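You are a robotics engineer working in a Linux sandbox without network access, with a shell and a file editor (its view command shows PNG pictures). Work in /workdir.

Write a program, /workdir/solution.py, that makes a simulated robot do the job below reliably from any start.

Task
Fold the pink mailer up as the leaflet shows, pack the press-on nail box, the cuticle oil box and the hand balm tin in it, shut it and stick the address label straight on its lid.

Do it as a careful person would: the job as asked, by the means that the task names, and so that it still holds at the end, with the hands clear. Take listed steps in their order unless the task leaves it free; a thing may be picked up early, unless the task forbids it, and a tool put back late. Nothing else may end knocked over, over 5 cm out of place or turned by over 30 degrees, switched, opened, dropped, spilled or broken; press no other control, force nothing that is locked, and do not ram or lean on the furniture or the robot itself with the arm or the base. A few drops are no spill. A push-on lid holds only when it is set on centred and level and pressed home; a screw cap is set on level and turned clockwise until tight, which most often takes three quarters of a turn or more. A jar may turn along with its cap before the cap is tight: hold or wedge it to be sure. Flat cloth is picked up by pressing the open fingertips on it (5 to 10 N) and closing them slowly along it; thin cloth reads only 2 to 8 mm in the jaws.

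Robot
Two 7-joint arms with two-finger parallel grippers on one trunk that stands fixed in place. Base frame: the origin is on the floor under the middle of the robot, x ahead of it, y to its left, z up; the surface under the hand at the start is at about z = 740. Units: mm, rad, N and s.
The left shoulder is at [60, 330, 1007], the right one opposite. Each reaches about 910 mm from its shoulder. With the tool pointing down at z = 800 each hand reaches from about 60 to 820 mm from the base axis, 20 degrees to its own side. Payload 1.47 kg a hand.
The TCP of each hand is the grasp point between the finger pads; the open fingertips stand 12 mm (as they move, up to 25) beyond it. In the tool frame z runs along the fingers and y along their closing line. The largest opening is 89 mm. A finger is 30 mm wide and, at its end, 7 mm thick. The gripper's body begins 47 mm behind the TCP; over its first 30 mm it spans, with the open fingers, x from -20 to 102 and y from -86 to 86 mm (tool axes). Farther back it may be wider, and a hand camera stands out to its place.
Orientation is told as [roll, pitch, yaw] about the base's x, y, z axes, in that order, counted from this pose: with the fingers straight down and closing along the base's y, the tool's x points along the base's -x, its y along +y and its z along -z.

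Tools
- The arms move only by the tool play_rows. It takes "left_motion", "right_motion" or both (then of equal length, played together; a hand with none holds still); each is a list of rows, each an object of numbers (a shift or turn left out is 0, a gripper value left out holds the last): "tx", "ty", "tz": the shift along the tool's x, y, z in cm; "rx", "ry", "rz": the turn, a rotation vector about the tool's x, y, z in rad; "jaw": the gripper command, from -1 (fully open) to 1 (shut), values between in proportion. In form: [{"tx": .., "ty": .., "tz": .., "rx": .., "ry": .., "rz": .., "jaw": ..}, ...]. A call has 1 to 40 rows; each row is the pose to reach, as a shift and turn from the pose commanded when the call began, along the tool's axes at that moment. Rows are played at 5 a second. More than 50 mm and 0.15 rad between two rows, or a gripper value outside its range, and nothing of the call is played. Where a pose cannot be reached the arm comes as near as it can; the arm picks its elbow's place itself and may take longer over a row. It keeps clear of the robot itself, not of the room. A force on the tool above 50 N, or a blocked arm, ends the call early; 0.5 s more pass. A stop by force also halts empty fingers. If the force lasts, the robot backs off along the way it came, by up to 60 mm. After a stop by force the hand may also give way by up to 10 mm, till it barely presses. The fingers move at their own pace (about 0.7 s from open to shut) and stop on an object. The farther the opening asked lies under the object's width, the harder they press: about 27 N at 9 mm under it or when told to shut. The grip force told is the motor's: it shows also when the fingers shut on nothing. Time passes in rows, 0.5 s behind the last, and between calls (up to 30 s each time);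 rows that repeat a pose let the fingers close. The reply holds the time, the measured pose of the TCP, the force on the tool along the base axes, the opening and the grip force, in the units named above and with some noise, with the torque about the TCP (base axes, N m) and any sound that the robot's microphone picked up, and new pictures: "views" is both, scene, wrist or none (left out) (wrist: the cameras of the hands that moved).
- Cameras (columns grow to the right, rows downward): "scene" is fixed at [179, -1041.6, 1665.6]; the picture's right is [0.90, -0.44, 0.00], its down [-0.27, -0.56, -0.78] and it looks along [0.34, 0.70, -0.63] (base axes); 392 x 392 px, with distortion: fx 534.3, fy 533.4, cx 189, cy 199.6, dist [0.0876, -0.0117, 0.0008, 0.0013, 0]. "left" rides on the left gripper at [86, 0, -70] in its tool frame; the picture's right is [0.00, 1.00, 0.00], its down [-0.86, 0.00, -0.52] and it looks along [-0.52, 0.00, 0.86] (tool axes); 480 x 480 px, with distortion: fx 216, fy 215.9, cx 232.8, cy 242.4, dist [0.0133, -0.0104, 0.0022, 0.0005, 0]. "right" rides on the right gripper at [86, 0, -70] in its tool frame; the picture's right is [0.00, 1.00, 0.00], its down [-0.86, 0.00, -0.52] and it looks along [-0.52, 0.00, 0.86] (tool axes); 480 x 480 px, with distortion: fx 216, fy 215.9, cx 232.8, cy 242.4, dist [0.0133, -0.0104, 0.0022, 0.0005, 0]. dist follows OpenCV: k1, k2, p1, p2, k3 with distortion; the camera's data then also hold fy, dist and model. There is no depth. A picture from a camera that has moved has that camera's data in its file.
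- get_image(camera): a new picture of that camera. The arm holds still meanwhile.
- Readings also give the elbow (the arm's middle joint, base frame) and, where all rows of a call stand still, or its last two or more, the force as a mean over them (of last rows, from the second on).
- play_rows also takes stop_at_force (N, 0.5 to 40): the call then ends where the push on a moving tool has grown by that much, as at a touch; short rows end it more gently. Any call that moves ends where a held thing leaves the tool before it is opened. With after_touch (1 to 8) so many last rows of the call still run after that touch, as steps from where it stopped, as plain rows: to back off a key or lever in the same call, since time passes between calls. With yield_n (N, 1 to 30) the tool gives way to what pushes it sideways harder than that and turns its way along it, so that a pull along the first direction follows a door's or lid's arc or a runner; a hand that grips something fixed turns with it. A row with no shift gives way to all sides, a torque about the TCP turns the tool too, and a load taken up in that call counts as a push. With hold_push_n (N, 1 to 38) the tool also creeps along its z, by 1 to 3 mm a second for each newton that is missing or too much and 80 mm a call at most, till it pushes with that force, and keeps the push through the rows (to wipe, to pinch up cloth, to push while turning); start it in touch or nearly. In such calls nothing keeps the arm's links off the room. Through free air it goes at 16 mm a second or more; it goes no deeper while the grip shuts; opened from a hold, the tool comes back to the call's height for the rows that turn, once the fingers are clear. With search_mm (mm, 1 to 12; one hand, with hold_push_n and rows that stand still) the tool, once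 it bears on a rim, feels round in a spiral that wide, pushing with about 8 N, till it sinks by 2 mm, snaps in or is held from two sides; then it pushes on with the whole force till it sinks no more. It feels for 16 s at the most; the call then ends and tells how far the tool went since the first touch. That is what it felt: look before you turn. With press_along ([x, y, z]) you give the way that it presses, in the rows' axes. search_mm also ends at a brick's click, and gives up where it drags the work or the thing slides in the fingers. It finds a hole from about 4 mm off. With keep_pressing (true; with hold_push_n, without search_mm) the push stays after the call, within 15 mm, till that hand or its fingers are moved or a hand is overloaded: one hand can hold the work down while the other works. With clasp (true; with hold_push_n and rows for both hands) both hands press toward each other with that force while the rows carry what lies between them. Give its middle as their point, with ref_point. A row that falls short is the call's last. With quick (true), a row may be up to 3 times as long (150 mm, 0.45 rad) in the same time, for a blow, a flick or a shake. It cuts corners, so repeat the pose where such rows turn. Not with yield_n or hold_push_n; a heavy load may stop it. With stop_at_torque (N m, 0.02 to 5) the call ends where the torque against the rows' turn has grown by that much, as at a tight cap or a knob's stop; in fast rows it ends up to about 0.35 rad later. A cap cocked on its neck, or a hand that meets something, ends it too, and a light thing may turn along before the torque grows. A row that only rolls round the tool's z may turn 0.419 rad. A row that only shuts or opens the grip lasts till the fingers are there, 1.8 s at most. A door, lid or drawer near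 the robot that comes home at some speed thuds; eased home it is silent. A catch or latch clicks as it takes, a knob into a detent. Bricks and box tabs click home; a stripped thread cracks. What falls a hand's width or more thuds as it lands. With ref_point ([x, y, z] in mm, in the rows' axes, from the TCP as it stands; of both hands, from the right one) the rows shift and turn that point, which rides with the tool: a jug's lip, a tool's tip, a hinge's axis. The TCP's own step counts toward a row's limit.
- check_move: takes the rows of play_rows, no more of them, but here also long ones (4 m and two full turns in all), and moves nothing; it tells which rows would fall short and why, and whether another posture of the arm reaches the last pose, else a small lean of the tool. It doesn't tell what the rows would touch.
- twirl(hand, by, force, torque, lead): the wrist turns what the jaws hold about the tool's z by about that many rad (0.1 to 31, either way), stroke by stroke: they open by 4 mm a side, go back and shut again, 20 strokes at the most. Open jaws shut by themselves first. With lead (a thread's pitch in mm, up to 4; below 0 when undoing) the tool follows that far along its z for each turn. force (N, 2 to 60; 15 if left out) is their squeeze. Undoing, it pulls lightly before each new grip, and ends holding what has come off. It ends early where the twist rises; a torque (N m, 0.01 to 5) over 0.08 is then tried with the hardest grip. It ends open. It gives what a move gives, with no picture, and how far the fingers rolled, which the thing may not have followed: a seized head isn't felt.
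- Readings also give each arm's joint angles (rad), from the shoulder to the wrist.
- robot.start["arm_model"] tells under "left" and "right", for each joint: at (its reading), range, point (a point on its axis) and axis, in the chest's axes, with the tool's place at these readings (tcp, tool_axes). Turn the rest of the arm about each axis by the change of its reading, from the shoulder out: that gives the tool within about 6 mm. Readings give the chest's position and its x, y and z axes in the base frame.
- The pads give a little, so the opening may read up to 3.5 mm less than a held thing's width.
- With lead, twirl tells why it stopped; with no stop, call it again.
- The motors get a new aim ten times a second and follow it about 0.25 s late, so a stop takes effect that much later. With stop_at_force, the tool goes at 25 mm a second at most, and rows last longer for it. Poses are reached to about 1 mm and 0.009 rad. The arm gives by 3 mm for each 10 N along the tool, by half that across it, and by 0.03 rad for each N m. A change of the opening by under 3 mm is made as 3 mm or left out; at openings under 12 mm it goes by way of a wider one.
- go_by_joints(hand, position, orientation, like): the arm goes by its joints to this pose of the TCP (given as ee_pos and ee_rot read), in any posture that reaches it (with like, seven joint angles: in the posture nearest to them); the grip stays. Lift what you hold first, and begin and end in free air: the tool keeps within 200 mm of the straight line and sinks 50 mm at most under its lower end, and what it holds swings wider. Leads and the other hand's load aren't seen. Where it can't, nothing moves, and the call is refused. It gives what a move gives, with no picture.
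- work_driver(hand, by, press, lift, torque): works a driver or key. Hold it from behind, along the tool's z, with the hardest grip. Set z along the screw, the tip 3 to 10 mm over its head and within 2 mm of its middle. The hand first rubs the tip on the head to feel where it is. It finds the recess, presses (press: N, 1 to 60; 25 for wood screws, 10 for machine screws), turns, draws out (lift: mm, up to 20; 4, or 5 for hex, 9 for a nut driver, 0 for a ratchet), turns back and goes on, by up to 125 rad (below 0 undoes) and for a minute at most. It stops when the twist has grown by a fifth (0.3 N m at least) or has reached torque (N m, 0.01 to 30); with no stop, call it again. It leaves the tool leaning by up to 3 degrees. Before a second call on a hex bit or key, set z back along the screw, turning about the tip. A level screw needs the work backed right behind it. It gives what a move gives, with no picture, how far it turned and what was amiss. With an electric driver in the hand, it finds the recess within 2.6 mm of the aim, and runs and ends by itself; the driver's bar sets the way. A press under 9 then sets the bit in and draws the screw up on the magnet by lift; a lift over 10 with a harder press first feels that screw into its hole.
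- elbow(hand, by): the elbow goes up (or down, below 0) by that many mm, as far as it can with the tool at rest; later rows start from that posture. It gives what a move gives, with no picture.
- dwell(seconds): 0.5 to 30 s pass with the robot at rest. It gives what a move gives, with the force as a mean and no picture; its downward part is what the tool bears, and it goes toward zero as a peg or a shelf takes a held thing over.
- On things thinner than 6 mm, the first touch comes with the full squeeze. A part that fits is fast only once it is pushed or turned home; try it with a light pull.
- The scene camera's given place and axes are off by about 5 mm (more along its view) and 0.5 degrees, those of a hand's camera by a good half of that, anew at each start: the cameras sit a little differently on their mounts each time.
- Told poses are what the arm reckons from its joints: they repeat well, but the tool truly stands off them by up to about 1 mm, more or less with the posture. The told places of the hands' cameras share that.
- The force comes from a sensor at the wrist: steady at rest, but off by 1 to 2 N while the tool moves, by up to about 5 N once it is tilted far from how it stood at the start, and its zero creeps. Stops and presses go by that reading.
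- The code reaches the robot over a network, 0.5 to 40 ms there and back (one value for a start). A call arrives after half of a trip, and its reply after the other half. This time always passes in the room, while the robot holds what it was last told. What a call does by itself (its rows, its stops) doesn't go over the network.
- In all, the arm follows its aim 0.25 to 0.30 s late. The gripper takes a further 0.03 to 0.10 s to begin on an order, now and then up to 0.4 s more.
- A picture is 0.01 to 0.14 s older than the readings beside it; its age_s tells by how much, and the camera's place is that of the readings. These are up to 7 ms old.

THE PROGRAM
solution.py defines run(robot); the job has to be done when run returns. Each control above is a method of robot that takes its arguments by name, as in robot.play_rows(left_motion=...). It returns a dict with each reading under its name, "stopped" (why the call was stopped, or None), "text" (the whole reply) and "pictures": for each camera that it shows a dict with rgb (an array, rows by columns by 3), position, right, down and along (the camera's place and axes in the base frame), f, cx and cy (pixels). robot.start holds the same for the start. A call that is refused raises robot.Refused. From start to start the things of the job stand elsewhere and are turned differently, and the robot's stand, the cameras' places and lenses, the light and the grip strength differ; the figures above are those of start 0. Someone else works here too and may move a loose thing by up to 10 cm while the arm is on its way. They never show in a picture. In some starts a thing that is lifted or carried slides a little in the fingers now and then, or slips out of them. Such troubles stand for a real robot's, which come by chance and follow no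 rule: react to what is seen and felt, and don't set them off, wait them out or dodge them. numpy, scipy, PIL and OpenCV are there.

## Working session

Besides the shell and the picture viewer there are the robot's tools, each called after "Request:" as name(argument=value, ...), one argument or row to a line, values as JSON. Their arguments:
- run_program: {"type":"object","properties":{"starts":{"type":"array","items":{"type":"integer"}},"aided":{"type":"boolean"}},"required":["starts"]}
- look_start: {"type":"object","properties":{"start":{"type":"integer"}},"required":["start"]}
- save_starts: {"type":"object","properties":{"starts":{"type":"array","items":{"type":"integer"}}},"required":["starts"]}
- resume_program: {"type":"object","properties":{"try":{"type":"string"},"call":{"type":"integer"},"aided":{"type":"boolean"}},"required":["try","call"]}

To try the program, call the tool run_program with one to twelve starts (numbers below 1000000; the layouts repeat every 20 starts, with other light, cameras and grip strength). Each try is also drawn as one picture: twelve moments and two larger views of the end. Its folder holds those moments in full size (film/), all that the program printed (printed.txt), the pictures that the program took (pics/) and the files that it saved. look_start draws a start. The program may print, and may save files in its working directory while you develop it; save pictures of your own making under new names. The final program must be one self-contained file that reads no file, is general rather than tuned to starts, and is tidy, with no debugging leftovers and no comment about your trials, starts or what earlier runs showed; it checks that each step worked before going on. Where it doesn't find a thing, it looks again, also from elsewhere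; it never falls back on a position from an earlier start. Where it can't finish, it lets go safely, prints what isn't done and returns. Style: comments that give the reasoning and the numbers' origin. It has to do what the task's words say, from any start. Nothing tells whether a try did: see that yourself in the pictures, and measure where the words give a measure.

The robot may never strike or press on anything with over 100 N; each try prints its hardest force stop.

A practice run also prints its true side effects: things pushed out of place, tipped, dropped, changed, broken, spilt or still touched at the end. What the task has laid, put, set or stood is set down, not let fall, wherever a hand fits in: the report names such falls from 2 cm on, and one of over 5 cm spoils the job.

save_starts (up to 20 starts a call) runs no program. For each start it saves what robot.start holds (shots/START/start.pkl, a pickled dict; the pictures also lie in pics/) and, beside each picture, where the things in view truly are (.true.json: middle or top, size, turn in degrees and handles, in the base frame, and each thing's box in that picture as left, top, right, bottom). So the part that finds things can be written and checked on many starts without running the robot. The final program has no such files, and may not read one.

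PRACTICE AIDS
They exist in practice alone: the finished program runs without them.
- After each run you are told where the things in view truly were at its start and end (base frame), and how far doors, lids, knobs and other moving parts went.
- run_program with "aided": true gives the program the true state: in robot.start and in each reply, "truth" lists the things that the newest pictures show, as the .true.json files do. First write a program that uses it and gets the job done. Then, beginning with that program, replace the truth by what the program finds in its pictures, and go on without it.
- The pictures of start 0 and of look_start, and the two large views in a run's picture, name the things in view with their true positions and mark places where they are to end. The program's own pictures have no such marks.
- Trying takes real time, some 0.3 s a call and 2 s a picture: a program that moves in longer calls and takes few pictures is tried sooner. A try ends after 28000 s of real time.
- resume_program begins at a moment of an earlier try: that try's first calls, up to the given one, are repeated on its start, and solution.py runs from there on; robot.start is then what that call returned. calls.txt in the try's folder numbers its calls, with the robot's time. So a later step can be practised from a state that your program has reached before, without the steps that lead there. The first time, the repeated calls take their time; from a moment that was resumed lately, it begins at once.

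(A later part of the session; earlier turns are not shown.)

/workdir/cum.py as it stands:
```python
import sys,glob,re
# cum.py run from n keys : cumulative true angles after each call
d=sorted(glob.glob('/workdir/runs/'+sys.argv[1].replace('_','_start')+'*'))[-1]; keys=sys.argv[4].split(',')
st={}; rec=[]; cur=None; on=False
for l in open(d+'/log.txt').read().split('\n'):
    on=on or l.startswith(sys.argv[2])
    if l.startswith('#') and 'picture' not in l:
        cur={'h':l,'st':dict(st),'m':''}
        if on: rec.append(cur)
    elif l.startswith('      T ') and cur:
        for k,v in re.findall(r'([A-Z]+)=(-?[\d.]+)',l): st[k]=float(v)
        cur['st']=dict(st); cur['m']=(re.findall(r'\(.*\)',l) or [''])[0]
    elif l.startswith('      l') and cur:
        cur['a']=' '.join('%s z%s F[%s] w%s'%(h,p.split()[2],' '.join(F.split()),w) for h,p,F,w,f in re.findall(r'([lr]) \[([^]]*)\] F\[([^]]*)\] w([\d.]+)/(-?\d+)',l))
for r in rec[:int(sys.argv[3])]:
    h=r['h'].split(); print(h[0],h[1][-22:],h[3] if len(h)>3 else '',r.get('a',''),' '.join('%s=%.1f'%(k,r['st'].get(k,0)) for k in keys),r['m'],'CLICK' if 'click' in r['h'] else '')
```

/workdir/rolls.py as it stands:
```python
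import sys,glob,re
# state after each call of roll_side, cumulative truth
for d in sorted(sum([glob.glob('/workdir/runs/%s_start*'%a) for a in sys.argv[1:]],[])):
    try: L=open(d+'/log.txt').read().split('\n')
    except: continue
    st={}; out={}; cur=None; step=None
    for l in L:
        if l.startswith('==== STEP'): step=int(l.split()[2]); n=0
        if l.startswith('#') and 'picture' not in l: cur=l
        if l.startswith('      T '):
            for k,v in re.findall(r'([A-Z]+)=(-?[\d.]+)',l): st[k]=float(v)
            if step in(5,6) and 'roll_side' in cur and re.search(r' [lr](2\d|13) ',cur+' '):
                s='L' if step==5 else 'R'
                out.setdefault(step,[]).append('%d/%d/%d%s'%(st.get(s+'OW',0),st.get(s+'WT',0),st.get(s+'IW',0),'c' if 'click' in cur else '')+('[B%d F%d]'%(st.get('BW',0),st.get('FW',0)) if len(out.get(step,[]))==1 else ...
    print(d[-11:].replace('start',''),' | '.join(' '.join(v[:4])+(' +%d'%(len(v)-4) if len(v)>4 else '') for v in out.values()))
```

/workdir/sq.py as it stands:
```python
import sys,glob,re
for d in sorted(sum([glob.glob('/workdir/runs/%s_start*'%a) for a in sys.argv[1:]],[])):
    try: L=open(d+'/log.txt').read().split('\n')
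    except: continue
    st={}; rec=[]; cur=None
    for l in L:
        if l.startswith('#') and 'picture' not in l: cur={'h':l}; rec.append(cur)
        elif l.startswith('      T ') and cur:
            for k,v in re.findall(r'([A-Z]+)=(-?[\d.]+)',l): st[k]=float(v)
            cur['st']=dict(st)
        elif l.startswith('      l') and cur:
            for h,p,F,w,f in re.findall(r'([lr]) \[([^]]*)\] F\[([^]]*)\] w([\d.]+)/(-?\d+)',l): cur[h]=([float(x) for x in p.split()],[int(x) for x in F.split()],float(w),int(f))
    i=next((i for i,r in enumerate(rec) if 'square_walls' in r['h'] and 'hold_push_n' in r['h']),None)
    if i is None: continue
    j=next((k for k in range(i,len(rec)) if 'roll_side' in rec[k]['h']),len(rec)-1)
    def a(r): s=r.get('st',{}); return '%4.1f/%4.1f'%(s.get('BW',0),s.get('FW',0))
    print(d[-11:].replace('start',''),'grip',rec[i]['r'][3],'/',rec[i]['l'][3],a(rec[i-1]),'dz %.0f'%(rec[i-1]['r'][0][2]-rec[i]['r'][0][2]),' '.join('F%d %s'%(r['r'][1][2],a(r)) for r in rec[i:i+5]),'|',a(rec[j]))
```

Request:
run_program(
  starts=[61,63,68,76,40,65,58,47],
  aided=true,
)

```text
start 61: the program ran to its end; ended at 261 s after 133 calls; force stops 0; side effects: nail mailer left side is still touched; nail mailer left inner is still touched; picture: runs/077_start61/film.png
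truly, at the start (base frame, mm): pink mailer middle [591.0, -167.0, 741.0], turned -109.0 degrees; press-on nail box middle [573.0, 176.0, 748.0], turned 54.0 degrees; pink mailer inside top [595.0, -168.0, 743.0], turned -109.0 degrees; cuticle oil box middle [668.0, 158.0, 750.0], turned -67.0 degrees; hand balm tin middle [765.0, 102.0, 749.0], turned -95.0 degrees; address label middle [614.0, -435.0, 815.0], turned -96.0 degrees; pink mailer left front ear middle [549.0, -23.0, 741.0], turned to -0.0 degrees (shut 90.0, open 0.0); pink mailer left inner wall middle [656.0, 16.0, 741.0], turned to 0.0 degrees (shut 90.0, open 0.0); pink mailer left wall top middle [645.0, -15.0, 741.0], turned to 0.0 degrees (shut 90.0, open 0.0); pink mailer left outer wall middle [634.0, -46.0, 741.0], turned to -0.0 degrees (shut 90.0, open 0.0); pink mailer right front ear middle [469.0, -252.0, 741.0], turned to -0.0 degrees (shut 90.0, open 0.0); pink mailer front wall middle [508.0, -137.0, 741.0], turned to 0.0 degrees (shut 90.0, open 0.0); pink mailer right wall top middle [538.0, -318.0, 741.0], turned to 0.0 degrees (shut 90.0, open 0.0); pink mailer right outer wall middle [549.0, -287.0, 741.0], turned to -0.0 degrees (shut 90.0, open 0.0); pink mailer right inner wall middle [527.0, -349.0, 741.0], turned to 0.0 degrees (shut 90.0, open 0.0); pink mailer left back ear middle [714.0, -81.0, 741.0], turned to 0.0 degrees (shut 90.0, open 0.0)
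truly, at the end (base frame, mm): pink mailer middle [496.0, -132.0, 742.0], turned -91.0 degrees; press-on nail box middle [573.0, 176.0, 748.0], turned 54.0 degrees; pink mailer inside top [500.0, -132.0, 743.0], turned -91.0 degrees; cuticle oil box middle [668.0, 158.0, 750.0], turned -67.0 degrees; hand balm tin middle [765.0, 102.0, 749.0], turned -95.0 degrees; address label middle [614.0, -435.0, 815.0], turned -96.0 degrees; pink mailer left wall top middle [498.0, -36.0, 801.0], turned to 86.9 degrees (shut 90.0, open 0.0); pink mailer left inner wall middle [498.0, -40.0, 772.0], turned to 93.5 degrees (shut 90.0, open 0.0); pink mailer left outer wall middle [498.0, -33.0, 771.0], turned to 89.6 degrees (shut 90.0, open 0.0); pink mailer left front ear middle [465.0, -36.0, 770.0], turned to 89.5 degrees (shut 90.0, open 0.0); pink mailer left back ear middle [532.0, -37.0, 770.0], turned to 89.5 degrees (shut 90.0, open 0.0); pink mailer right lid wing middle [561.0, -242.0, 859.0], turned to -1.5 degrees (shut 90.0, open 0.0); pink mailer right back ear middle [528.0, -230.0, 770.0], turned to 83.3 degrees (shut 90.0, open 0.0); pink mailer right front ear middle [460.0, -228.0, 770.0], turned to 84.6 degrees (shut 90.0, open 0.0); pink mailer left lid wing middle [565.0, -24.0, 859.0], turned to 0.2 degrees (shut 90.0, open 0.0); pink mailer front wall middle [436.0, -130.0, 771.0], turned to 88.7 degrees (shut 90.0, open 0.0)
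truly, parts that move: pink mailer left front ear turns from 90 (shut) to 0 (open) degrees: -0 at the start, -0 to 90.1 on the way, 89.5 at the end; pink mailer left inner wall turns from 90 (shut) to 0 (open) degrees: 0 at the start, 0 to 99.7 on the way, 93.5 at the end; pink mailer left wall top turns from 90 (shut) to 0 (open) degrees: 0 at the start, 0 to 98.3 on the way, 86.9 at the end; pink mailer left outer wall turns from 90 (shut) to 0 (open) degrees: -0 at the start, -2 to 90.4 on the way, 89.6 at the end; pink mailer right front ear turns from 90 (shut) to 0 (open) degrees: -0 at the start, -0 to 91.1 on the way, 84.6 at the end; pink mailer front wall turns from 90 (shut) to 0 (open) degrees: 0 at the start, -22.8 to 90.8 on the way, 88.7 at the end; pink mailer right wall top turns from 90 (shut) to 0 (open) degrees: 0 at the start, 0 to 0 on the way, 0 at the end; pink mailer right outer wall turns from 90 (shut) to 0 (open) degrees: -0 at the start, -0 to 0.9 on the way, 0 at the end
ENOUGH

start 63: the program ran to its end; ended at 258 s after 132 calls; force stops 0; side effects: nail mailer left side is still touched; nail mailer left inner is still touched; picture: runs/077_start63/film.png
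truly, at the start (base frame, mm): pink mailer middle [553.0, 10.0, 741.0], turned -81.0 degrees; press-on nail box middle [516.0, 360.0, 748.0], turned -118.0 degrees; pink mailer inside top [557.0, 11.0, 743.0], turned -81.0 degrees; cuticle oil box middle [615.0, 373.0, 750.0], turned -75.0 degrees; hand balm tin middle [713.0, 283.0, 749.0], turned -83.0 degrees; address label middle [553.0, -314.0, 815.0], turned -61.0 degrees; pink mailer left inner wall middle [523.0, 201.0, 741.0], turned to 0.0 degrees (shut 90.0, open 0.0); pink mailer left wall top middle [528.0, 169.0, 741.0], turned to 0.0 degrees (shut 90.0, open 0.0); pink mailer left back ear middle [620.0, 144.0, 741.0], turned to 0.0 degrees (shut 90.0, open 0.0); pink mailer left outer wall middle [533.0, 137.0, 741.0], turned to -0.0 degrees (shut 90.0, open 0.0); pink mailer left lid wing middle [710.0, 145.0, 741.0], turned to 0.0 degrees (shut 90.0, open 0.0); pink mailer front wall middle [466.0, -3.0, 741.0], turned to 0.0 degrees (shut 90.0, open 0.0); pink mailer left front ear middle [448.0, 116.0, 741.0], turned to -0.0 degrees (shut 90.0, open 0.0); pink mailer right front ear middle [486.0, -123.0, 741.0], turned to -0.0 degrees (shut 90.0, open 0.0); pink mailer right outer wall middle [573.0, -116.0, 741.0], turned to -0.0 degrees (shut 90.0, open 0.0); pink mailer right wall top middle [578.0, -148.0, 741.0], turned to 0.0 degrees (shut 90.0, open 0.0)
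truly, at the end (base frame, mm): pink mailer middle [448.0, -22.0, 742.0], turned -92.0 degrees; press-on nail box middle [516.0, 360.0, 748.0], turned -118.0 degrees; pink mailer inside top [452.0, -23.0, 743.0], turned -92.0 degrees; cuticle oil box middle [615.0, 373.0, 750.0], turned -75.0 degrees; hand balm tin middle [713.0, 283.0, 749.0], turned -83.0 degrees; address label middle [553.0, -314.0, 815.0], turned -61.0 degrees; pink mailer left wall top middle [452.0, 72.0, 801.0], turned to 86.4 degrees (shut 90.0, open 0.0); pink mailer left inner wall middle [451.0, 69.0, 772.0], turned to 94.1 degrees (shut 90.0, open 0.0); pink mailer left outer wall middle [452.0, 76.0, 771.0], turned to 89.8 degrees (shut 90.0, open 0.0); pink mailer left front ear middle [418.0, 74.0, 771.0], turned to 89.5 degrees (shut 90.0, open 0.0); pink mailer left back ear middle [486.0, 71.0, 771.0], turned to 89.5 degrees (shut 90.0, open 0.0); pink mailer right lid wing middle [513.0, -134.0, 859.0], turned to -1.5 degrees (shut 90.0, open 0.0); pink mailer right back ear middle [479.0, -122.0, 771.0], turned to 82.3 degrees (shut 90.0, open 0.0); pink mailer right front ear middle [411.0, -119.0, 771.0], turned to 83.9 degrees (shut 90.0, open 0.0); pink mailer left lid wing middle [520.0, 84.0, 859.0], turned to 0.1 degrees (shut 90.0, open 0.0); pink mailer front wall middle [388.0, -20.0, 771.0], turned to 88.4 degrees (shut 90.0, open 0.0)
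truly, parts that move: pink mailer left inner wall turns from 90 (shut) to 0 (open) degrees: 0 at the start, 0 to 99.6 on the way, 94.1 at the end; pink mailer left wall top turns from 90 (shut) to 0 (open) degrees: 0 at the start, 0 to 98.3 on the way, 86.4 at the end; pink mailer left back ear turns from 90 (shut) to 0 (open) degrees: 0 at the start, -0.2 to 90.1 on the way, 89.5 at the end; pink mailer left outer wall turns from 90 (shut) to 0 (open) degrees: -0 at the start, -1.8 to 90.4 on the way, 89.8 at the end; pink mailer left lid wing turns from 90 (shut) to 0 (open) degrees: 0 at the start, 0 to 0.1 on the way, 0.1 at the end; pink mailer front wall turns from 90 (shut) to 0 (open) degrees: 0 at the start, -22 to 91.4 on the way, 88.4 at the end; pink mailer left front ear turns from 90 (shut) to 0 (open) degrees: -0 at the start, -0 to 90.1 on the way, 89.5 at the end; pink mailer right front ear turns from 90 (shut) to 0 (open) degrees: -0 at the start, -0 to 91 on the way, 83.9 at the end
ENOUGH

start 68: the program ran to its end; ended at 263 s after 135 calls; force stops 0; side effects: nail mailer left side is still touched; nail mailer left inner is still touched; picture: runs/077_start68/film.png
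truly, at the start (base frame, mm): pink mailer middle [502.0, -87.0, 741.0], turned -93.0 degrees; press-on nail box middle [469.0, 211.0, 748.0], turned -91.0 degrees; pink mailer inside top [506.0, -87.0, 743.0], turned -93.0 degrees; cuticle oil box middle [577.0, 215.0, 750.0], turned -66.0 degrees; hand balm tin middle [638.0, 133.0, 749.0], turned -90.0 degrees; address label middle [537.0, -437.0, 815.0], turned -92.0 degrees; pink mailer right front ear middle [409.0, -203.0, 741.0], turned to -0.0 degrees (shut 90.0, open 0.0); pink mailer right outer wall middle [496.0, -214.0, 741.0], turned to -0.0 degrees (shut 90.0, open 0.0); pink mailer right wall top middle [494.0, -247.0, 741.0], turned to 0.0 degrees (shut 90.0, open 0.0); pink mailer right inner wall middle [492.0, -279.0, 741.0], turned to 0.0 degrees (shut 90.0, open 0.0); pink mailer front wall middle [414.0, -82.0, 741.0], turned to 0.0 degrees (shut 90.0, open 0.0); pink mailer left inner wall middle [512.0, 106.0, 741.0], turned to 0.0 degrees (shut 90.0, open 0.0); pink mailer right back ear middle [583.0, -212.0, 741.0], turned to 0.0 degrees (shut 90.0, open 0.0); pink mailer left wall top middle [510.0, 74.0, 741.0], turned to 0.0 degrees (shut 90.0, open 0.0); pink mailer left front ear middle [421.0, 39.0, 741.0], turned to -0.0 degrees (shut 90.0, open 0.0); pink mailer left outer wall middle [509.0, 41.0, 741.0], turned to -0.0 degrees (shut 90.0, open 0.0)
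truly, at the end (base frame, mm): pink mailer middle [452.0, -103.0, 742.0], turned -92.0 degrees; press-on nail box middle [469.0, 202.0, 748.0], turned -90.0 degrees; pink mailer inside top [456.0, -103.0, 743.0], turned -92.0 degrees; cuticle oil box middle [577.0, 215.0, 750.0], turned -66.0 degrees; hand balm tin middle [638.0, 133.0, 749.0], turned -90.0 degrees; address label middle [537.0, -437.0, 815.0], turned -92.0 degrees; pink mailer left wall top middle [455.0, -8.0, 801.0], turned to 86.6 degrees (shut 90.0, open 0.0); pink mailer left inner wall middle [455.0, -11.0, 772.0], turned to 93.9 degrees (shut 90.0, open 0.0); pink mailer left outer wall middle [455.0, -5.0, 771.0], turned to 89.6 degrees (shut 90.0, open 0.0); pink mailer left front ear middle [421.0, -7.0, 771.0], turned to 89.5 degrees (shut 90.0, open 0.0); pink mailer left back ear middle [488.0, -9.0, 770.0], turned to 89.5 degrees (shut 90.0, open 0.0); pink mailer right lid wing middle [516.0, -214.0, 859.0], turned to -1.5 degrees (shut 90.0, open 0.0); pink mailer right back ear middle [483.0, -203.0, 770.0], turned to 81.1 degrees (shut 90.0, open 0.0); pink mailer right front ear middle [416.0, -200.0, 771.0], turned to 84.3 degrees (shut 90.0, open 0.0); pink mailer left lid wing middle [521.0, 4.0, 859.0], turned to 0.1 degrees (shut 90.0, open 0.0); pink mailer front wall middle [392.0, -102.0, 771.0], turned to 88.4 degrees (shut 90.0, open 0.0)
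truly, parts that move: pink mailer right front ear turns from 90 (shut) to 0 (open) degrees: -0 at the start, -0 to 90.8 on the way, 84.3 at the end; pink mailer right outer wall turns from 90 (shut) to 0 (open) degrees: -0 at the start, -0 to 0.9 on the way, 0.1 at the end; pink mailer right wall top turns from 90 (shut) to 0 (open) degrees: 0 at the start, 0 to 0 on the way, 0 at the end; pink mailer right inner wall turns from 90 (shut) to 0 (open) degrees: 0 at the start, 0 to 0 on the way, -0 at the end; pink mailer front wall turns from 90 (shut) to 0 (open) degrees: 0 at the start, -24 to 89.7 on the way, 88.4 at the end; pink mailer left inner wall turns from 90 (shut) to 0 (open) degrees: 0 at the start, 0 to 99.6 on the way, 93.9 at the end; pink mailer right back ear turns from 90 (shut) to 0 (open) degrees: 0 at the start, 0 to 90.5 on the way, 81.1 at the end; pink mailer left wall top turns from 90 (shut) to 0 (open) degrees: 0 at the start, 0 to 98.3 on the way, 86.6 at the end
ENOUGH

start 76: the program ran to its end; ended at 254 s after 131 calls; force stops 0; side effects: nail mailer left side is still touched; nail mailer left inner is still touched; picture: runs/077_start76/film.png
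truly, at the start (base frame, mm): pink mailer middle [496.0, 41.0, 741.0], turned -95.0 degrees; press-on nail box middle [462.0, 344.0, 748.0], turned 173.0 degrees; pink mailer inside top [499.0, 41.0, 743.0], turned -95.0 degrees; cuticle oil box middle [575.0, 414.0, 750.0], turned -143.0 degrees; hand balm tin middle [626.0, 316.0, 749.0], turned -91.0 degrees; address label middle [517.0, -253.0, 815.0], turned -77.0 degrees; pink mailer left inner wall middle [514.0, 233.0, 741.0], turned to 0.0 degrees (shut 90.0, open 0.0); pink mailer right back ear middle [571.0, -88.0, 741.0], turned to 0.0 degrees (shut 90.0, open 0.0); pink mailer right outer wall middle [483.0, -86.0, 741.0], turned to -0.0 degrees (shut 90.0, open 0.0); pink mailer back wall middle [584.0, 33.0, 741.0], turned to -0.0 degrees (shut 90.0, open 0.0); pink mailer left wall top middle [511.0, 201.0, 741.0], turned to 0.0 degrees (shut 90.0, open 0.0); pink mailer right wall top middle [480.0, -119.0, 741.0], turned to 0.0 degrees (shut 90.0, open 0.0); pink mailer left front ear middle [420.0, 170.0, 741.0], turned to -0.0 degrees (shut 90.0, open 0.0); pink mailer left outer wall middle [508.0, 168.0, 741.0], turned to -0.0 degrees (shut 90.0, open 0.0); pink mailer right lid wing middle [661.0, -84.0, 741.0], turned to 0.0 degrees (shut 90.0, open 0.0); pink mailer right inner wall middle [477.0, -151.0, 741.0], turned to 0.0 degrees (shut 90.0, open 0.0)
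truly, at the end (base frame, mm): pink mailer middle [403.0, -24.0, 742.0], turned -91.0 degrees; press-on nail box middle [462.0, 345.0, 748.0], turned 172.0 degrees; pink mailer inside top [407.0, -24.0, 743.0], turned -91.0 degrees; cuticle oil box middle [575.0, 414.0, 750.0], turned -143.0 degrees; hand balm tin middle [626.0, 316.0, 749.0], turned -91.0 degrees; address label middle [517.0, -253.0, 815.0], turned -77.0 degrees; pink mailer left wall top middle [406.0, 71.0, 801.0], turned to 88.9 degrees (shut 90.0, open 0.0); pink mailer left inner wall middle [406.0, 68.0, 772.0], turned to 91.6 degrees (shut 90.0, open 0.0); pink mailer left outer wall middle [406.0, 74.0, 771.0], turned to 89.6 degrees (shut 90.0, open 0.0); pink mailer left front ear middle [372.0, 72.0, 771.0], turned to 89.5 degrees (shut 90.0, open 0.0); pink mailer left back ear middle [439.0, 70.0, 770.0], turned to 89.5 degrees (shut 90.0, open 0.0); pink mailer right lid wing middle [468.0, -135.0, 859.0], turned to -1.4 degrees (shut 90.0, open 0.0); pink mailer right back ear middle [434.0, -123.0, 770.0], turned to 82.5 degrees (shut 90.0, open 0.0); pink mailer right front ear middle [367.0, -121.0, 770.0], turned to 84.1 degrees (shut 90.0, open 0.0); pink mailer left lid wing middle [473.0, 83.0, 859.0], turned to 0.1 degrees (shut 90.0, open 0.0); pink mailer front wall middle [343.0, -23.0, 771.0], turned to 88.3 degrees (shut 90.0, open 0.0)
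truly, parts that move: pink mailer left inner wall turns from 90 (shut) to 0 (open) degrees: 0 at the start, 0 to 100.2 on the way, 91.6 at the end; pink mailer right back ear turns from 90 (shut) to 0 (open) degrees: 0 at the start, 0 to 91.2 on the way, 82.5 at the end; pink mailer right outer wall turns from 90 (shut) to 0 (open) degrees: -0 at the start, -0.1 to 0.9 on the way, 0.1 at the end; pink mailer back wall turns from 90 (shut) to 0 (open) degrees: -0 at the start, -0 to 115.6 on the way, 90 at the end; pink mailer left wall top turns from 90 (shut) to 0 (open) degrees: 0 at the start, 0 to 99.2 on the way, 88.9 at the end; pink mailer right wall top turns from 90 (shut) to 0 (open) degrees: 0 at the start, 0 to 0 on the way, 0 at the end; pink mailer left front ear turns from 90 (shut) to 0 (open) degrees: -0 at the start, -0 to 90.1 on the way, 89.5 at the end; pink mailer left outer wall turns from 90 (shut) to 0 (open) degrees: -0 at the start, -1.9 to 90.4 on the way, 89.6 at the end
ENOUGH

start 40: the program ran to its end; ended at 253 s after 133 calls; force stops 0; side effects: nail mailer left side is still touched; nail mailer left inner is still touched; picture: runs/077_start40/film.png
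truly, at the start (base frame, mm): pink mailer middle [543.0, -113.0, 741.0], turned -74.0 degrees; press-on nail box middle [511.0, 213.0, 748.0], turned -100.0 degrees; pink mailer inside top [546.0, -112.0, 743.0], turned -74.0 degrees; cuticle oil box middle [623.0, 210.0, 750.0], turned 48.0 degrees; hand balm tin middle [696.0, 126.0, 749.0], turned -86.0 degrees; address label middle [532.0, -436.0, 815.0], turned -99.0 degrees; pink mailer right wall top middle [588.0, -267.0, 741.0], turned to 0.0 degrees (shut 90.0, open 0.0); pink mailer right inner wall middle [597.0, -298.0, 741.0], turned to 0.0 degrees (shut 90.0, open 0.0); pink mailer right outer wall middle [579.0, -236.0, 741.0], turned to -0.0 degrees (shut 90.0, open 0.0); pink mailer right front ear middle [493.0, -254.0, 741.0], turned to -0.0 degrees (shut 90.0, open 0.0); pink mailer right back ear middle [660.0, -205.0, 741.0], turned to 0.0 degrees (shut 90.0, open 0.0); pink mailer left inner wall middle [488.0, 72.0, 741.0], turned to 0.0 degrees (shut 90.0, open 0.0); label feeder middle [583.0, -443.0, 777.0], turned -99.0 degrees; pink mailer left wall top middle [497.0, 41.0, 741.0], turned to 0.0 degrees (shut 90.0, open 0.0); pink mailer front wall middle [458.0, -138.0, 741.0], turned to 0.0 degrees (shut 90.0, open 0.0); pink mailer left outer wall middle [507.0, 10.0, 741.0], turned to -0.0 degrees (shut 90.0, open 0.0)
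truly, at the end (base frame, mm): pink mailer middle [456.0, -77.0, 742.0], turned -90.0 degrees; press-on nail box middle [511.0, 213.0, 748.0], turned -100.0 degrees; pink mailer inside top [460.0, -77.0, 743.0], turned -90.0 degrees; cuticle oil box middle [623.0, 210.0, 750.0], turned 48.0 degrees; hand balm tin middle [696.0, 126.0, 749.0], turned -86.0 degrees; address label middle [532.0, -436.0, 815.0], turned -99.0 degrees; pink mailer left wall top middle [456.0, 18.0, 801.0], turned to 86.9 degrees (shut 90.0, open 0.0); pink mailer left inner wall middle [456.0, 15.0, 772.0], turned to 93.6 degrees (shut 90.0, open 0.0); pink mailer left outer wall middle [456.0, 21.0, 771.0], turned to 89.9 degrees (shut 90.0, open 0.0); pink mailer left front ear middle [421.0, 18.0, 771.0], turned to 89.6 degrees (shut 90.0, open 0.0); pink mailer left back ear middle [490.0, 18.0, 771.0], turned to 89.6 degrees (shut 90.0, open 0.0); pink mailer right lid wing middle [521.0, -186.0, 859.0], turned to -0.7 degrees (shut 90.0, open 0.0); pink mailer right back ear middle [490.0, -175.0, 771.0], turned to 82.2 degrees (shut 90.0, open 0.0); pink mailer right front ear middle [421.0, -175.0, 771.0], turned to 82.9 degrees (shut 90.0, open 0.0); pink mailer left lid wing middle [521.0, 32.0, 859.0], turned to 0.1 degrees (shut 90.0, open 0.0); pink mailer front wall middle [395.0, -77.0, 771.0], turned to 86.7 degrees (shut 90.0, open 0.0)
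truly, parts that move: pink mailer right wall top turns from 90 (shut) to 0 (open) degrees: 0 at the start, 0 to 0 on the way, 0 at the end; pink mailer right inner wall turns from 90 (shut) to 0 (open) degrees: 0 at the start, 0 to 0 on the way, 0 at the end; pink mailer right outer wall turns from 90 (shut) to 0 (open) degrees: -0 at the start, -0 to 1.1 on the way, 0 at the end; pink mailer right front ear turns from 90 (shut) to 0 (open) degrees: -0 at the start, -0 to 90.7 on the way, 82.9 at the end; pink mailer right back ear turns from 90 (shut) to 0 (open) degrees: 0 at the start, 0 to 90.5 on the way, 82.2 at the end; pink mailer left inner wall turns from 90 (shut) to 0 (open) degrees: 0 at the start, 0 to 100.6 on the way, 93.6 at the end; pink mailer left wall top turns from 90 (shut) to 0 (open) degrees: 0 at the start, 0 to 98.2 on the way, 86.9 at the end; pink mailer front wall turns from 90 (shut) to 0 (open) degrees: 0 at the start, -23.6 to 90.6 on the way, 86.7 at the end
ENOUGH

start 65: the program ran to its end; ended at 261 s after 132 calls; force stops 0; side effects: nail mailer left side is still touched; nail mailer left inner is still touched; picture: runs/077_start65/film.png
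truly, at the start (base frame, mm): pink mailer middle [541.0, 91.0, 741.0], turned -83.0 degrees; press-on nail box middle [512.0, 423.0, 748.0], turned 52.0 degrees; pink mailer inside top [545.0, 91.0, 743.0], turned -83.0 degrees; cuticle oil box middle [616.0, 423.0, 750.0], turned 5.0 degrees; hand balm tin middle [719.0, 356.0, 749.0], turned -84.0 degrees; address label middle [590.0, -250.0, 815.0], turned -82.0 degrees; pink mailer right front ear middle [468.0, -39.0, 741.0], turned to -0.0 degrees (shut 90.0, open 0.0); pink mailer right wall top middle [559.0, -69.0, 741.0], turned to 0.0 degrees (shut 90.0, open 0.0); pink mailer right inner wall middle [563.0, -101.0, 741.0], turned to 0.0 degrees (shut 90.0, open 0.0); pink mailer right outer wall middle [555.0, -36.0, 741.0], turned to -0.0 degrees (shut 90.0, open 0.0); pink mailer front wall middle [453.0, 81.0, 741.0], turned to 0.0 degrees (shut 90.0, open 0.0); pink mailer right back ear middle [641.0, -20.0, 741.0], turned to 0.0 degrees (shut 90.0, open 0.0); label feeder middle [641.0, -242.0, 777.0], turned -82.0 degrees; pink mailer left inner wall middle [519.0, 283.0, 741.0], turned to 0.0 degrees (shut 90.0, open 0.0); pink mailer left front ear middle [440.0, 201.0, 741.0], turned to -0.0 degrees (shut 90.0, open 0.0); pink mailer left wall top middle [523.0, 251.0, 741.0], turned to 0.0 degrees (shut 90.0, open 0.0)
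truly, at the end (base frame, mm): pink mailer middle [451.0, -40.0, 742.0], turned -91.0 degrees; press-on nail box middle [512.0, 423.0, 748.0], turned 52.0 degrees; pink mailer inside top [455.0, -40.0, 743.0], turned -91.0 degrees; cuticle oil box middle [616.0, 423.0, 750.0], turned 5.0 degrees; hand balm tin middle [719.0, 356.0, 749.0], turned -84.0 degrees; address label middle [590.0, -250.0, 815.0], turned -82.0 degrees; pink mailer left wall top middle [452.0, 55.0, 801.0], turned to 86.6 degrees (shut 90.0, open 0.0); pink mailer left inner wall middle [452.0, 52.0, 772.0], turned to 93.8 degrees (shut 90.0, open 0.0); pink mailer left outer wall middle [452.0, 58.0, 771.0], turned to 89.9 degrees (shut 90.0, open 0.0); pink mailer left front ear middle [417.0, 55.0, 771.0], turned to 89.6 degrees (shut 90.0, open 0.0); pink mailer left back ear middle [486.0, 55.0, 771.0], turned to 89.6 degrees (shut 90.0, open 0.0); pink mailer right lid wing middle [516.0, -150.0, 859.0], turned to -0.5 degrees (shut 90.0, open 0.0); pink mailer right back ear middle [484.0, -139.0, 771.0], turned to 83.0 degrees (shut 90.0, open 0.0); pink mailer right front ear middle [415.0, -138.0, 771.0], turned to 82.0 degrees (shut 90.0, open 0.0); pink mailer left lid wing middle [518.0, 68.0, 859.0], turned to 0.4 degrees (shut 90.0, open 0.0); pink mailer front wall middle [390.0, -39.0, 771.0], turned to 86.7 degrees (shut 90.0, open 0.0)
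truly, parts that move: pink mailer right front ear turns from 90 (shut) to 0 (open) degrees: -0 at the start, -0 to 90.3 on the way, 82 at the end; pink mailer right wall top turns from 90 (shut) to 0 (open) degrees: 0 at the start, 0 to 0 on the way, 0 at the end; pink mailer right inner wall turns from 90 (shut) to 0 (open) degrees: 0 at the start, 0 to 0 on the way, 0 at the end; pink mailer right outer wall turns from 90 (shut) to 0 (open) degrees: -0 at the start, -0 to 3.1 on the way, -0 at the end; pink mailer front wall turns from 90 (shut) to 0 (open) degrees: 0 at the start, -21.9 to 88.9 on the way, 86.7 at the end; pink mailer right back ear turns from 90 (shut) to 0 (open) degrees: 0 at the start, -0.8 to 90 on the way, 83 at the end; pink mailer left inner wall turns from 90 (shut) to 0 (open) degrees: 0 at the start, 0 to 100.6 on the way, 93.8 at the end; pink mailer left front ear turns from 90 (shut) to 0 (open) degrees: -0 at the start, -0 to 90.1 on the way, 89.6 at the end
ENOUGH

start 58: the program ran to its end; ended at 268 s after 132 calls; force stops 0; side effects: nail mailer left side is still touched; nail mailer left inner is still touched; picture: runs/077_start58/film.png
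truly, at the start (base frame, mm): pink mailer middle [488.0, 1.0, 741.0], turned -76.0 degrees; press-on nail box middle [475.0, 316.0, 748.0], turned -123.0 degrees; pink mailer inside top [492.0, 2.0, 743.0], turned -76.0 degrees; cuticle oil box middle [562.0, 262.0, 750.0], turned -83.0 degrees; hand balm tin middle [631.0, 247.0, 749.0], turned -81.0 degrees; address label middle [484.0, -355.0, 815.0], turned -74.0 degrees; pink mailer left inner wall middle [440.0, 188.0, 741.0], turned to 0.0 degrees (shut 90.0, open 0.0); pink mailer right front ear middle [434.0, -138.0, 741.0], turned to -0.0 degrees (shut 90.0, open 0.0); pink mailer right outer wall middle [520.0, -123.0, 741.0], turned to -0.0 degrees (shut 90.0, open 0.0); pink mailer left wall top middle [448.0, 157.0, 741.0], turned to 0.0 degrees (shut 90.0, open 0.0); pink mailer right wall top middle [528.0, -154.0, 741.0], turned to 0.0 degrees (shut 90.0, open 0.0); pink mailer right inner wall middle [536.0, -186.0, 741.0], turned to 0.0 degrees (shut 90.0, open 0.0); pink mailer front wall middle [403.0, -21.0, 741.0], turned to 0.0 degrees (shut 90.0, open 0.0); pink mailer left outer wall middle [456.0, 125.0, 741.0], turned to -0.0 degrees (shut 90.0, open 0.0); pink mailer left back ear middle [543.0, 140.0, 741.0], turned to 0.0 degrees (shut 90.0, open 0.0); pink mailer right back ear middle [603.0, -94.0, 741.0], turned to 0.0 degrees (shut 90.0, open 0.0)
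truly, at the end (base frame, mm): pink mailer middle [437.0, -44.0, 742.0], turned -92.0 degrees; press-on nail box middle [475.0, 316.0, 748.0], turned -123.0 degrees; pink mailer inside top [441.0, -44.0, 743.0], turned -92.0 degrees; cuticle oil box middle [562.0, 262.0, 750.0], turned -83.0 degrees; hand balm tin middle [631.0, 247.0, 749.0], turned -81.0 degrees; address label middle [484.0, -355.0, 815.0], turned -74.0 degrees; pink mailer left wall top middle [440.0, 51.0, 801.0], turned to 87.0 degrees (shut 90.0, open 0.0); pink mailer left inner wall middle [440.0, 48.0, 772.0], turned to 93.5 degrees (shut 90.0, open 0.0); pink mailer left outer wall middle [440.0, 54.0, 771.0], turned to 89.6 degrees (shut 90.0, open 0.0); pink mailer left front ear middle [407.0, 52.0, 771.0], turned to 89.5 degrees (shut 90.0, open 0.0); pink mailer left back ear middle [473.0, 50.0, 770.0], turned to 89.5 degrees (shut 90.0, open 0.0); pink mailer right lid wing middle [502.0, -155.0, 859.0], turned to -1.5 degrees (shut 90.0, open 0.0); pink mailer right back ear middle [468.0, -143.0, 770.0], turned to 82.8 degrees (shut 90.0, open 0.0); pink mailer right front ear middle [401.0, -141.0, 770.0], turned to 84.1 degrees (shut 90.0, open 0.0); pink mailer left lid wing middle [507.0, 62.0, 859.0], turned to 0.2 degrees (shut 90.0, open 0.0); pink mailer front wall middle [378.0, -43.0, 771.0], turned to 88.5 degrees (shut 90.0, open 0.0)
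truly, parts that move: pink mailer left inner wall turns from 90 (shut) to 0 (open) degrees: 0 at the start, 0 to 100.7 on the way, 93.5 at the end; pink mailer right front ear turns from 90 (shut) to 0 (open) degrees: -0 at the start, -0 to 91.4 on the way, 84.1 at the end; pink mailer right outer wall turns from 90 (shut) to 0 (open) degrees: -0 at the start, -0 to 0.9 on the way, 0 at the end; pink mailer left wall top turns from 90 (shut) to 0 (open) degrees: 0 at the start, 0 to 98.3 on the way, 87 at the end; pink mailer right wall top turns from 90 (shut) to 0 (open) degrees: 0 at the start, 0 to 0 on the way, 0 at the end; pink mailer right inner wall turns from 90 (shut) to 0 (open) degrees: 0 at the start, 0 to 0 on the way, 0 at the end; pink mailer front wall turns from 90 (shut) to 0 (open) degrees: 0 at the start, -23.8 to 91.3 on the way, 88.5 at the end; pink mailer left outer wall turns from 90 (shut) to 0 (open) degrees: -0 at the start, -2.2 to 90.4 on the way, 89.6 at the end
ENOUGH

start 47: the program ran to its end; ended at 392 s after 207 calls; force stops 1, the hardest at 56 N; side effects: nail mailer flap is still touched; nail mailer left side is still touched; nail mailer left inner is still touched; picture: runs/077_start47/film.png
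truly, at the start (base frame, mm): pink mailer middle [506.0, 24.0, 741.0], turned -70.0 degrees; press-on nail box middle [443.0, 340.0, 748.0], turned -18.0 degrees; pink mailer inside top [510.0, 26.0, 743.0], turned -70.0 degrees; cuticle oil box middle [549.0, 312.0, 750.0], turned 112.0 degrees; hand balm tin middle [639.0, 301.0, 749.0], turned -82.0 degrees; address label middle [531.0, -294.0, 815.0], turned -85.0 degrees; pink mailer right front ear middle [466.0, -120.0, 741.0], turned to -0.0 degrees (shut 90.0, open 0.0); pink mailer front wall middle [423.0, -6.0, 741.0], turned to 0.0 degrees (shut 90.0, open 0.0); pink mailer right outer wall middle [551.0, -96.0, 741.0], turned to -0.0 degrees (shut 90.0, open 0.0); pink mailer right wall top middle [562.0, -127.0, 741.0], turned to 0.0 degrees (shut 90.0, open 0.0); pink mailer right inner wall middle [573.0, -157.0, 741.0], turned to 0.0 degrees (shut 90.0, open 0.0); label feeder middle [582.0, -290.0, 777.0], turned -85.0 degrees; pink mailer right back ear middle [630.0, -59.0, 741.0], turned to 0.0 degrees (shut 90.0, open 0.0); pink mailer back wall middle [589.0, 55.0, 741.0], turned to -0.0 degrees (shut 90.0, open 0.0); pink mailer left front ear middle [382.0, 107.0, 741.0], turned to -0.0 degrees (shut 90.0, open 0.0); pink mailer left outer wall middle [461.0, 144.0, 741.0], turned to -0.0 degrees (shut 90.0, open 0.0)
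truly, at the end (base frame, mm): pink mailer middle [420.0, -61.0, 742.0], turned -93.0 degrees; press-on nail box middle [443.0, 340.0, 748.0], turned -18.0 degrees; pink mailer inside top [424.0, -61.0, 743.0], turned -93.0 degrees; cuticle oil box middle [549.0, 312.0, 750.0], turned 112.0 degrees; hand balm tin middle [639.0, 301.0, 749.0], turned -82.0 degrees; address label middle [531.0, -294.0, 815.0], turned -85.0 degrees; pink mailer left wall top middle [426.0, 34.0, 801.0], turned to 84.1 degrees (shut 90.0, open 0.0); pink mailer left inner wall middle [425.0, 31.0, 772.0], turned to 96.3 degrees (shut 90.0, open 0.0); pink mailer left outer wall middle [426.0, 37.0, 771.0], turned to 89.8 degrees (shut 90.0, open 0.0); pink mailer left front ear middle [392.0, 36.0, 771.0], turned to 89.5 degrees (shut 90.0, open 0.0); pink mailer left back ear middle [460.0, 32.0, 771.0], turned to 89.5 degrees (shut 90.0, open 0.0); pink mailer right lid wing middle [483.0, -173.0, 859.0], turned to -1.4 degrees (shut 90.0, open 0.0); pink mailer right back ear middle [450.0, -161.0, 771.0], turned to 83.1 degrees (shut 90.0, open 0.0); pink mailer right front ear middle [381.0, -157.0, 771.0], turned to 83.9 degrees (shut 90.0, open 0.0); pink mailer left lid wing middle [494.0, 44.0, 859.0], turned to 0.1 degrees (shut 90.0, open 0.0); pink mailer front wall middle [360.0, -58.0, 771.0], turned to 88.0 degrees (shut 90.0, open 0.0)
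truly, parts that move: pink mailer right front ear turns from 90 (shut) to 0 (open) degrees: -0 at the start, -0 to 91.2 on the way, 83.9 at the end; pink mailer front wall turns from 90 (shut) to 0 (open) degrees: 0 at the start, -24.2 to 91.3 on the way, 88 at the end; pink mailer right outer wall turns from 90 (shut) to 0 (open) degrees: -0 at the start, -0 to 0.9 on the way, 0 at the end; pink mailer right wall top turns from 90 (shut) to 0 (open) degrees: 0 at the start, 0 to 0 on the way, -0 at the end; pink mailer right inner wall turns from 90 (shut) to 0 (open) degrees: 0 at the start, 0 to 0 on the way, 0 at the end; pink mailer right back ear turns from 90 (shut) to 0 (open) degrees: 0 at the start, 0 to 91.1 on the way, 83.1 at the end; pink mailer back wall turns from 90 (shut) to 0 (open) degrees: -0 at the start, -0 to 138.1 on the way, 88.9 at the end; pink mailer left front ear turns from 90 (shut) to 0 (open) degrees: -0 at the start, -0 to 90.1 on the way, 89.5 at the end
TROUBLE in 5 call 116
Could not roll the left side wall: the walls do not stand upright.
TROUBLE in 5 call 148
Could not roll the left side wall: a move was stopped: stopped in row 17 (right hand): the force on the tool passed its limit at 56 N (the readings are from after the stop); the commanded pose is now the measured one.
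ENOUGH
```

```bash
cd /workdir; python3 sq.py 077; python3 rolls.py 077; python3 cum.py 077_47 "==== STEP 5" 200 BW,FW,RBE,RFE,L | grep -E "square_walls:10[0-9]+ |ease|grip" | sed -E 's/l z[0-9]+ //' | cut -c1-160 | head -34;  sed -n '/STEP 5/,$p' runs/077_start47/log.txt | grep -E "^(FIT|TROUBLE)" | sed 's/ERR \[[^]]*\]//; s/pink mailer//' | cut -c1-170 | head
```

```text
077_40 grip 18 / 18 66.8/87.0 dz 26 F39 89.5/87.8 F12 89.2/87.5 F10 88.5/86.6 F11 88.5/86.6 F11 88.4/86.6 | 88.3/86.5
077_47 grip 25 / 25 68.2/88.4 dz 27 F38 91.8/89.0 F11 91.4/88.5 F11 90.7/87.7 F14 90.8/87.8 F12 90.7/87.7 | 90.1/87.5
077_58 grip 26 / 11 68.5/87.8 dz 27 F40 92.1/89.9 F10 91.4/89.0 F12 91.2/88.8 F11 91.2/88.8 F13 91.1/88.8 | 91.0/88.6
077_61 grip 25 / 25 67.7/88.3 dz 27 F39 92.1/89.8 F12 91.6/89.3 F13 91.3/88.9 F12 91.2/88.9 F14 91.2/88.9 | 90.7/88.5
077_63 grip 25 / 25 68.1/87.8 dz 27 F40 92.1/89.6 F12 91.6/89.0 F10 91.1/88.5 F12 91.2/88.5 F16 91.1/88.5 | 90.7/88.2
077_65 grip 25 / 25 67.2/83.0 dz 28 F42 88.8/88.5 F14 88.4/88.0 F13 87.5/86.6 F14 87.5/86.6 F14 87.6/86.6 | 87.6/86.5
077_68 grip 24 / 24 67.4/88.4 dz 27 F40 91.9/89.5 F10 91.4/88.9 F10 91.0/88.4 F10 91.0/88.4 F12 91.0/88.4 | 90.9/88.1
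077_76 grip 25 / 25 68.4/88.9 dz 26 F40 92.1/89.7 F11 91.4/88.9 F12 91.1/88.6 F12 91.1/88.5 F12 91.2/88.5 | 90.8/88.2
077_40 46/49/5 89/98/60[B88 F86] 88/86/74 89/78/100
077_47 46/49/4 89/98/61[B88 F87] 89/79/99 89/80/98c
077_58 45/48/4 88/98/58[B89 F87] 88/84/75 89/78/100
077_61 46/49/5 88/98/58[B89 F88] 89/79/99 89/80/98c
077_63 46/49/5 89/98/59[B89 F88] 89/79/99 89/81/98c
077_65 46/49/5 89/98/56[B87 F86] 88/83/75 89/78/100
077_68 46/49/5 89/98/59[B90 F87] 89/79/99 89/80/98c
077_76 46/48/5 90/99/55[B90 F88] 88/87/69 89/79/100
#103 1132/square_walls:1038 r7 F[1 -1 0] w3.2 r z803 F[-1 0 1] w2.9 BW=55.9 FW=88.3 RBE=89.7 RFE=83.8 L=4.1 (422 -65 743 -90 1) 
#104 1132/square_walls:1041 r7 F[1 0 0] w3.2 r z787 F[0 0 0] w2.9 BW=90.5 FW=88.3 RBE=89.9 RFE=83.8 L=4.1 (422 -65 743 -90 1) 
#105 1132/square_walls:1042 r5 F[1 -1 1] w3.2 r z797 F[-1 0 0] w2.9 BW=74.9 FW=88.3 RBE=89.7 RFE=83.8 L=4.1 (422 -65 743 -90 1) 
#106 re_walls:1043/grip:212 r4 F[0 0 1] w3.2 r z797 F[0 0 0] w25.9 BW=69.0 FW=88.4 RBE=83.1 RFE=83.8 L=4.1 (422 -65 743 -90 1) 
#107 1132/square_walls:1044 r6 F[0 0 2] w3.2 r z795 F[0 0 1] w3.2 BW=68.2 FW=88.4 RBE=89.4 RFE=89.3 L=4.1 (422 -65 742 -90 1) 
#108 1132/square_walls:1048 r30 F[1 2 -2] w3.2 r z768 F[-8 -4 38] w3.2 BW=91.8 FW=89.0 RBE=91.0 RFE=91.2 L=4.1 (422 -63 742 -89 0) 
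#109 re_walls:1050/ease:284 r1 F[-1 2 0] w3.2 r z768 F[2 2 11] w3.2 BW=91.4 FW=88.5 RBE=90.9 RFE=90.9 L=4.1 (422 -64 743 -89 1) 
#110 53/let_go:882/grip:212 l4 F[0 0 0] w25.0 r z768 F[2 1 11] w2.9 BW=90.7 FW=87.7 RBE=90.1 RFE=90.1 L=4.1 (422 -64 742 -90 0) 
#121 ear_hands:716/grip:212 r4 F[0 0 0] w89.0 r z770 F[0 0 0] w25.0 BW=68.6 FW=39.6 RBE=83.2 RFE=83.9 L=-13.4 (423 -63 741 -90 0) 
#135 take_wall:862/ease:284 l1 F[0 0 1] w2.9 r z995 F[0 0 0] w89.0 BW=65.4 FW=89.3 RBE=83.0 RFE=83.7 L=-13.4 (423 -65 742 -90 0) 
#143 1132/square_walls:1038 r7 F[0 0 0] w3.2 r z801 F[0 0 -1] w2.9 BW=64.4 FW=89.2 RBE=89.9 RFE=83.7 L=-13.4 (416 -68 742 -90 0) 
#144 1132/square_walls:1041 r7 F[0 1 0] w3.2 r z787 F[0 -1 0] w2.9 BW=89.2 FW=89.4 RBE=90.4 RFE=83.7 L=-13.4 (416 -68 742 -90 0) 
#145 1132/square_walls:1042 r5 F[0 0 0] w3.2 r z797 F[0 0 0] w2.9 BW=73.5 FW=89.5 RBE=90.2 RFE=83.7 L=-13.4 (416 -68 742 -90 0) 
#146 re_walls:1043/grip:212 r4 F[-1 0 0] w2.9 r z797 F[0 0 0] w25.9 BW=68.4 FW=89.4 RBE=83.1 RFE=83.7 L=-13.4 (416 -68 742 -90 0) 
#147 1132/square_walls:1044 r6 F[-1 1 1] w3.2 r z795 F[0 -2 2] w3.2 BW=68.0 FW=89.3 RBE=89.8 RFE=89.9 L=-13.4 (416 -68 742 -90 0) 
#148 1132/square_walls:1048 r30 F[1 1 -1] w3.2 r z769 F[-1 -1 4] w3.2 BW=89.1 FW=91.3 RBE=91.0 RFE=91.2 L=-13.4 (415 -66 742 -89 0) 
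#151 ear_hands:716/grip:212 l4 F[0 0 0] w25.0 r z769 F[-1 -1 4] w3.2 BW=89.0 FW=91.2 RBE=91.0 RFE=91.2 L=-13.4 (415 -66 741 -89 0) 
#154 ear_hands:716/grip:212 r4 F[0 0 0] w89.0 r z770 F[0 0 5] w25.0 BW=68.6 FW=40.1 RBE=83.1 RFE=83.8 L=-13.4 (415 -67 741 -89 0) 
#168 take_wall:862/ease:284 l1 F[1 1 1] w2.9 r z994 F[0 0 0] w89.0 BW=65.7 FW=89.6 RBE=83.0 RFE=83.7 L=-13.4 (416 -68 742 -89 0) 
#176 1132/square_walls:1038 r7 F[1 -1 1] w3.2 r z800 F[-1 0 0] w2.9 BW=64.8 FW=89.6 RBE=89.6 RFE=83.7 L=-13.4 (422 -66 742 -90 0) 
#177 1132/square_walls:1041 r7 F[0 -1 1] w2.9 r z787 F[0 0 0] w2.9 BW=89.0 FW=89.9 RBE=90.0 RFE=83.7 L=-13.4 (422 -67 742 -90 0) 
#178 1132/square_walls:1042 r5 F[0 0 1] w2.9 r z797 F[0 0 0] w2.9 BW=73.3 FW=89.6 RBE=89.6 RFE=83.7 L=-13.4 (422 -67 742 -90 0) 
#179 re_walls:1043/grip:212 r4 F[0 0 1] w2.9 r z797 F[1 -1 -1] w25.9 BW=68.5 FW=89.7 RBE=83.1 RFE=83.7 L=-13.4 (422 -67 742 -90 0) 
#180 1132/square_walls:1044 r6 F[0 0 0] w3.2 r z794 F[1 -1 0] w3.2 BW=68.0 FW=89.6 RBE=89.6 RFE=89.5 L=-13.4 (422 -66 742 -90 0) 
#181 1132/square_walls:1048 r30 F[-1 4 0] w3.2 r z768 F[-8 -6 40] w3.2 BW=91.9 FW=89.4 RBE=91.1 RFE=91.2 L=-13.4 (421 -65 742 -89 0) 
#182 re_walls:1050/ease:284 r1 F[-2 3 2] w3.2 r z768 F[3 0 8] w3.2 BW=91.2 FW=88.7 RBE=90.8 RFE=90.8 L=-13.4 (421 -67 742 -89 1) 
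#183 53/let_go:882/grip:212 l4 F[0 0 0] w25.0 r z769 F[2 0 8] w3.2 BW=90.7 FW=88.1 RBE=90.1 RFE=90.0 L=-13.4 (422 -66 742 -90 0) 
#205 oll_side:1114/grip:212 l5 F[2 -4 0] w9.6 r z768 F[-1 2 9] w3.2 BW=88.9 FW=87.4 RBE=87.7 RFE=86.9 L=-11.9 (424 -62 742 -92 0) 
#206 oll_side:1117/grip:212 r4 F[1 0 0] w9.6 r z769 F[-1 0 1] w30.1 BW=88.9 FW=87.4 RBE=83.1 RFE=83.9 L=-11.9 (422 -61 742 -92 0) 
FIT  agree 408 like 1.0 [0.99, 1.0] x=421.1 y=-65.3 yaw=-89.8 back=53.2 lid=1.9 front=88.0  BW=56.2 FW=88.4 LBE=80.8 LFE=84.2 L=4.4 RBE=83.0 RFE=83.8
FIT  agree 426 like 0.99 [0.99, 0.99] x=422.3 y=-62.7 yaw=-90.0 back=83.7 lid=-1.9  BW=90.6 FW=87.6 LBE=80.7 LFE=84.2 L=-13.4 RBE=89.7 RFE=89.5
TROUBLE the walls do not stand upright
FIT  agree 942 like 0.99 [0.98, 0.99] x=422.8 y=-62.8 yaw=-90.3 front=37.0 back=68.7 lid=-1.8  BW=68.6 FW=39.6 LBE=80.7 LFE=84.2 RBE=83.2 RFE=83.9
FIT  agree 972 like 0.98 [0.99, 0.98] x=422.8 y=-62.8 yaw=-90.3 front=37.5  BW=68.6 FW=39.6 LBE=80.7 LFE=84.2 RBE=83.2 RFE=83.9
FIT  agree 372 like 0.99 [0.99, 1.0] x=415.4 y=-67.8 yaw=-90.2 back=63.1 lid=-3.3 front=87.5  BW=65.3 FW=89.2 LBE=80.7 LFE=84.2 RBE=82.9 RFE=83.7
TROUBLE a move was stopped: stopped in row 17 (right hand): the force on the tool passed its limit at 56 N (the readings are from after the stop); the commanded pose is n
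FIT  agree 945 like 0.99 [0.98, 0.99] x=414.8 y=-66.4 yaw=-89.1 front=37.3 back=68.3 lid=-0.8  BW=68.6 FW=40.1 LBE=80.6 LFE=84.1 RBE=83.1 RFE=83.8
FIT  agree 939 like 0.99 [0.99, 0.99] x=414.9 y=-66.2 yaw=-89.1 front=37.8  BW=68.6 FW=40.1 LBE=80.6 LFE=84.1 RBE=83.1 RFE=83.8
FIT  agree 405 like 1.0 [1.0, 1.0] x=420.2 y=-66.6 yaw=-89.5 back=63.5 lid=-2.1 front=88.6  BW=65.4 FW=89.4 LBE=80.6 LFE=84.1 RBE=82.9 RFE=83.7
```

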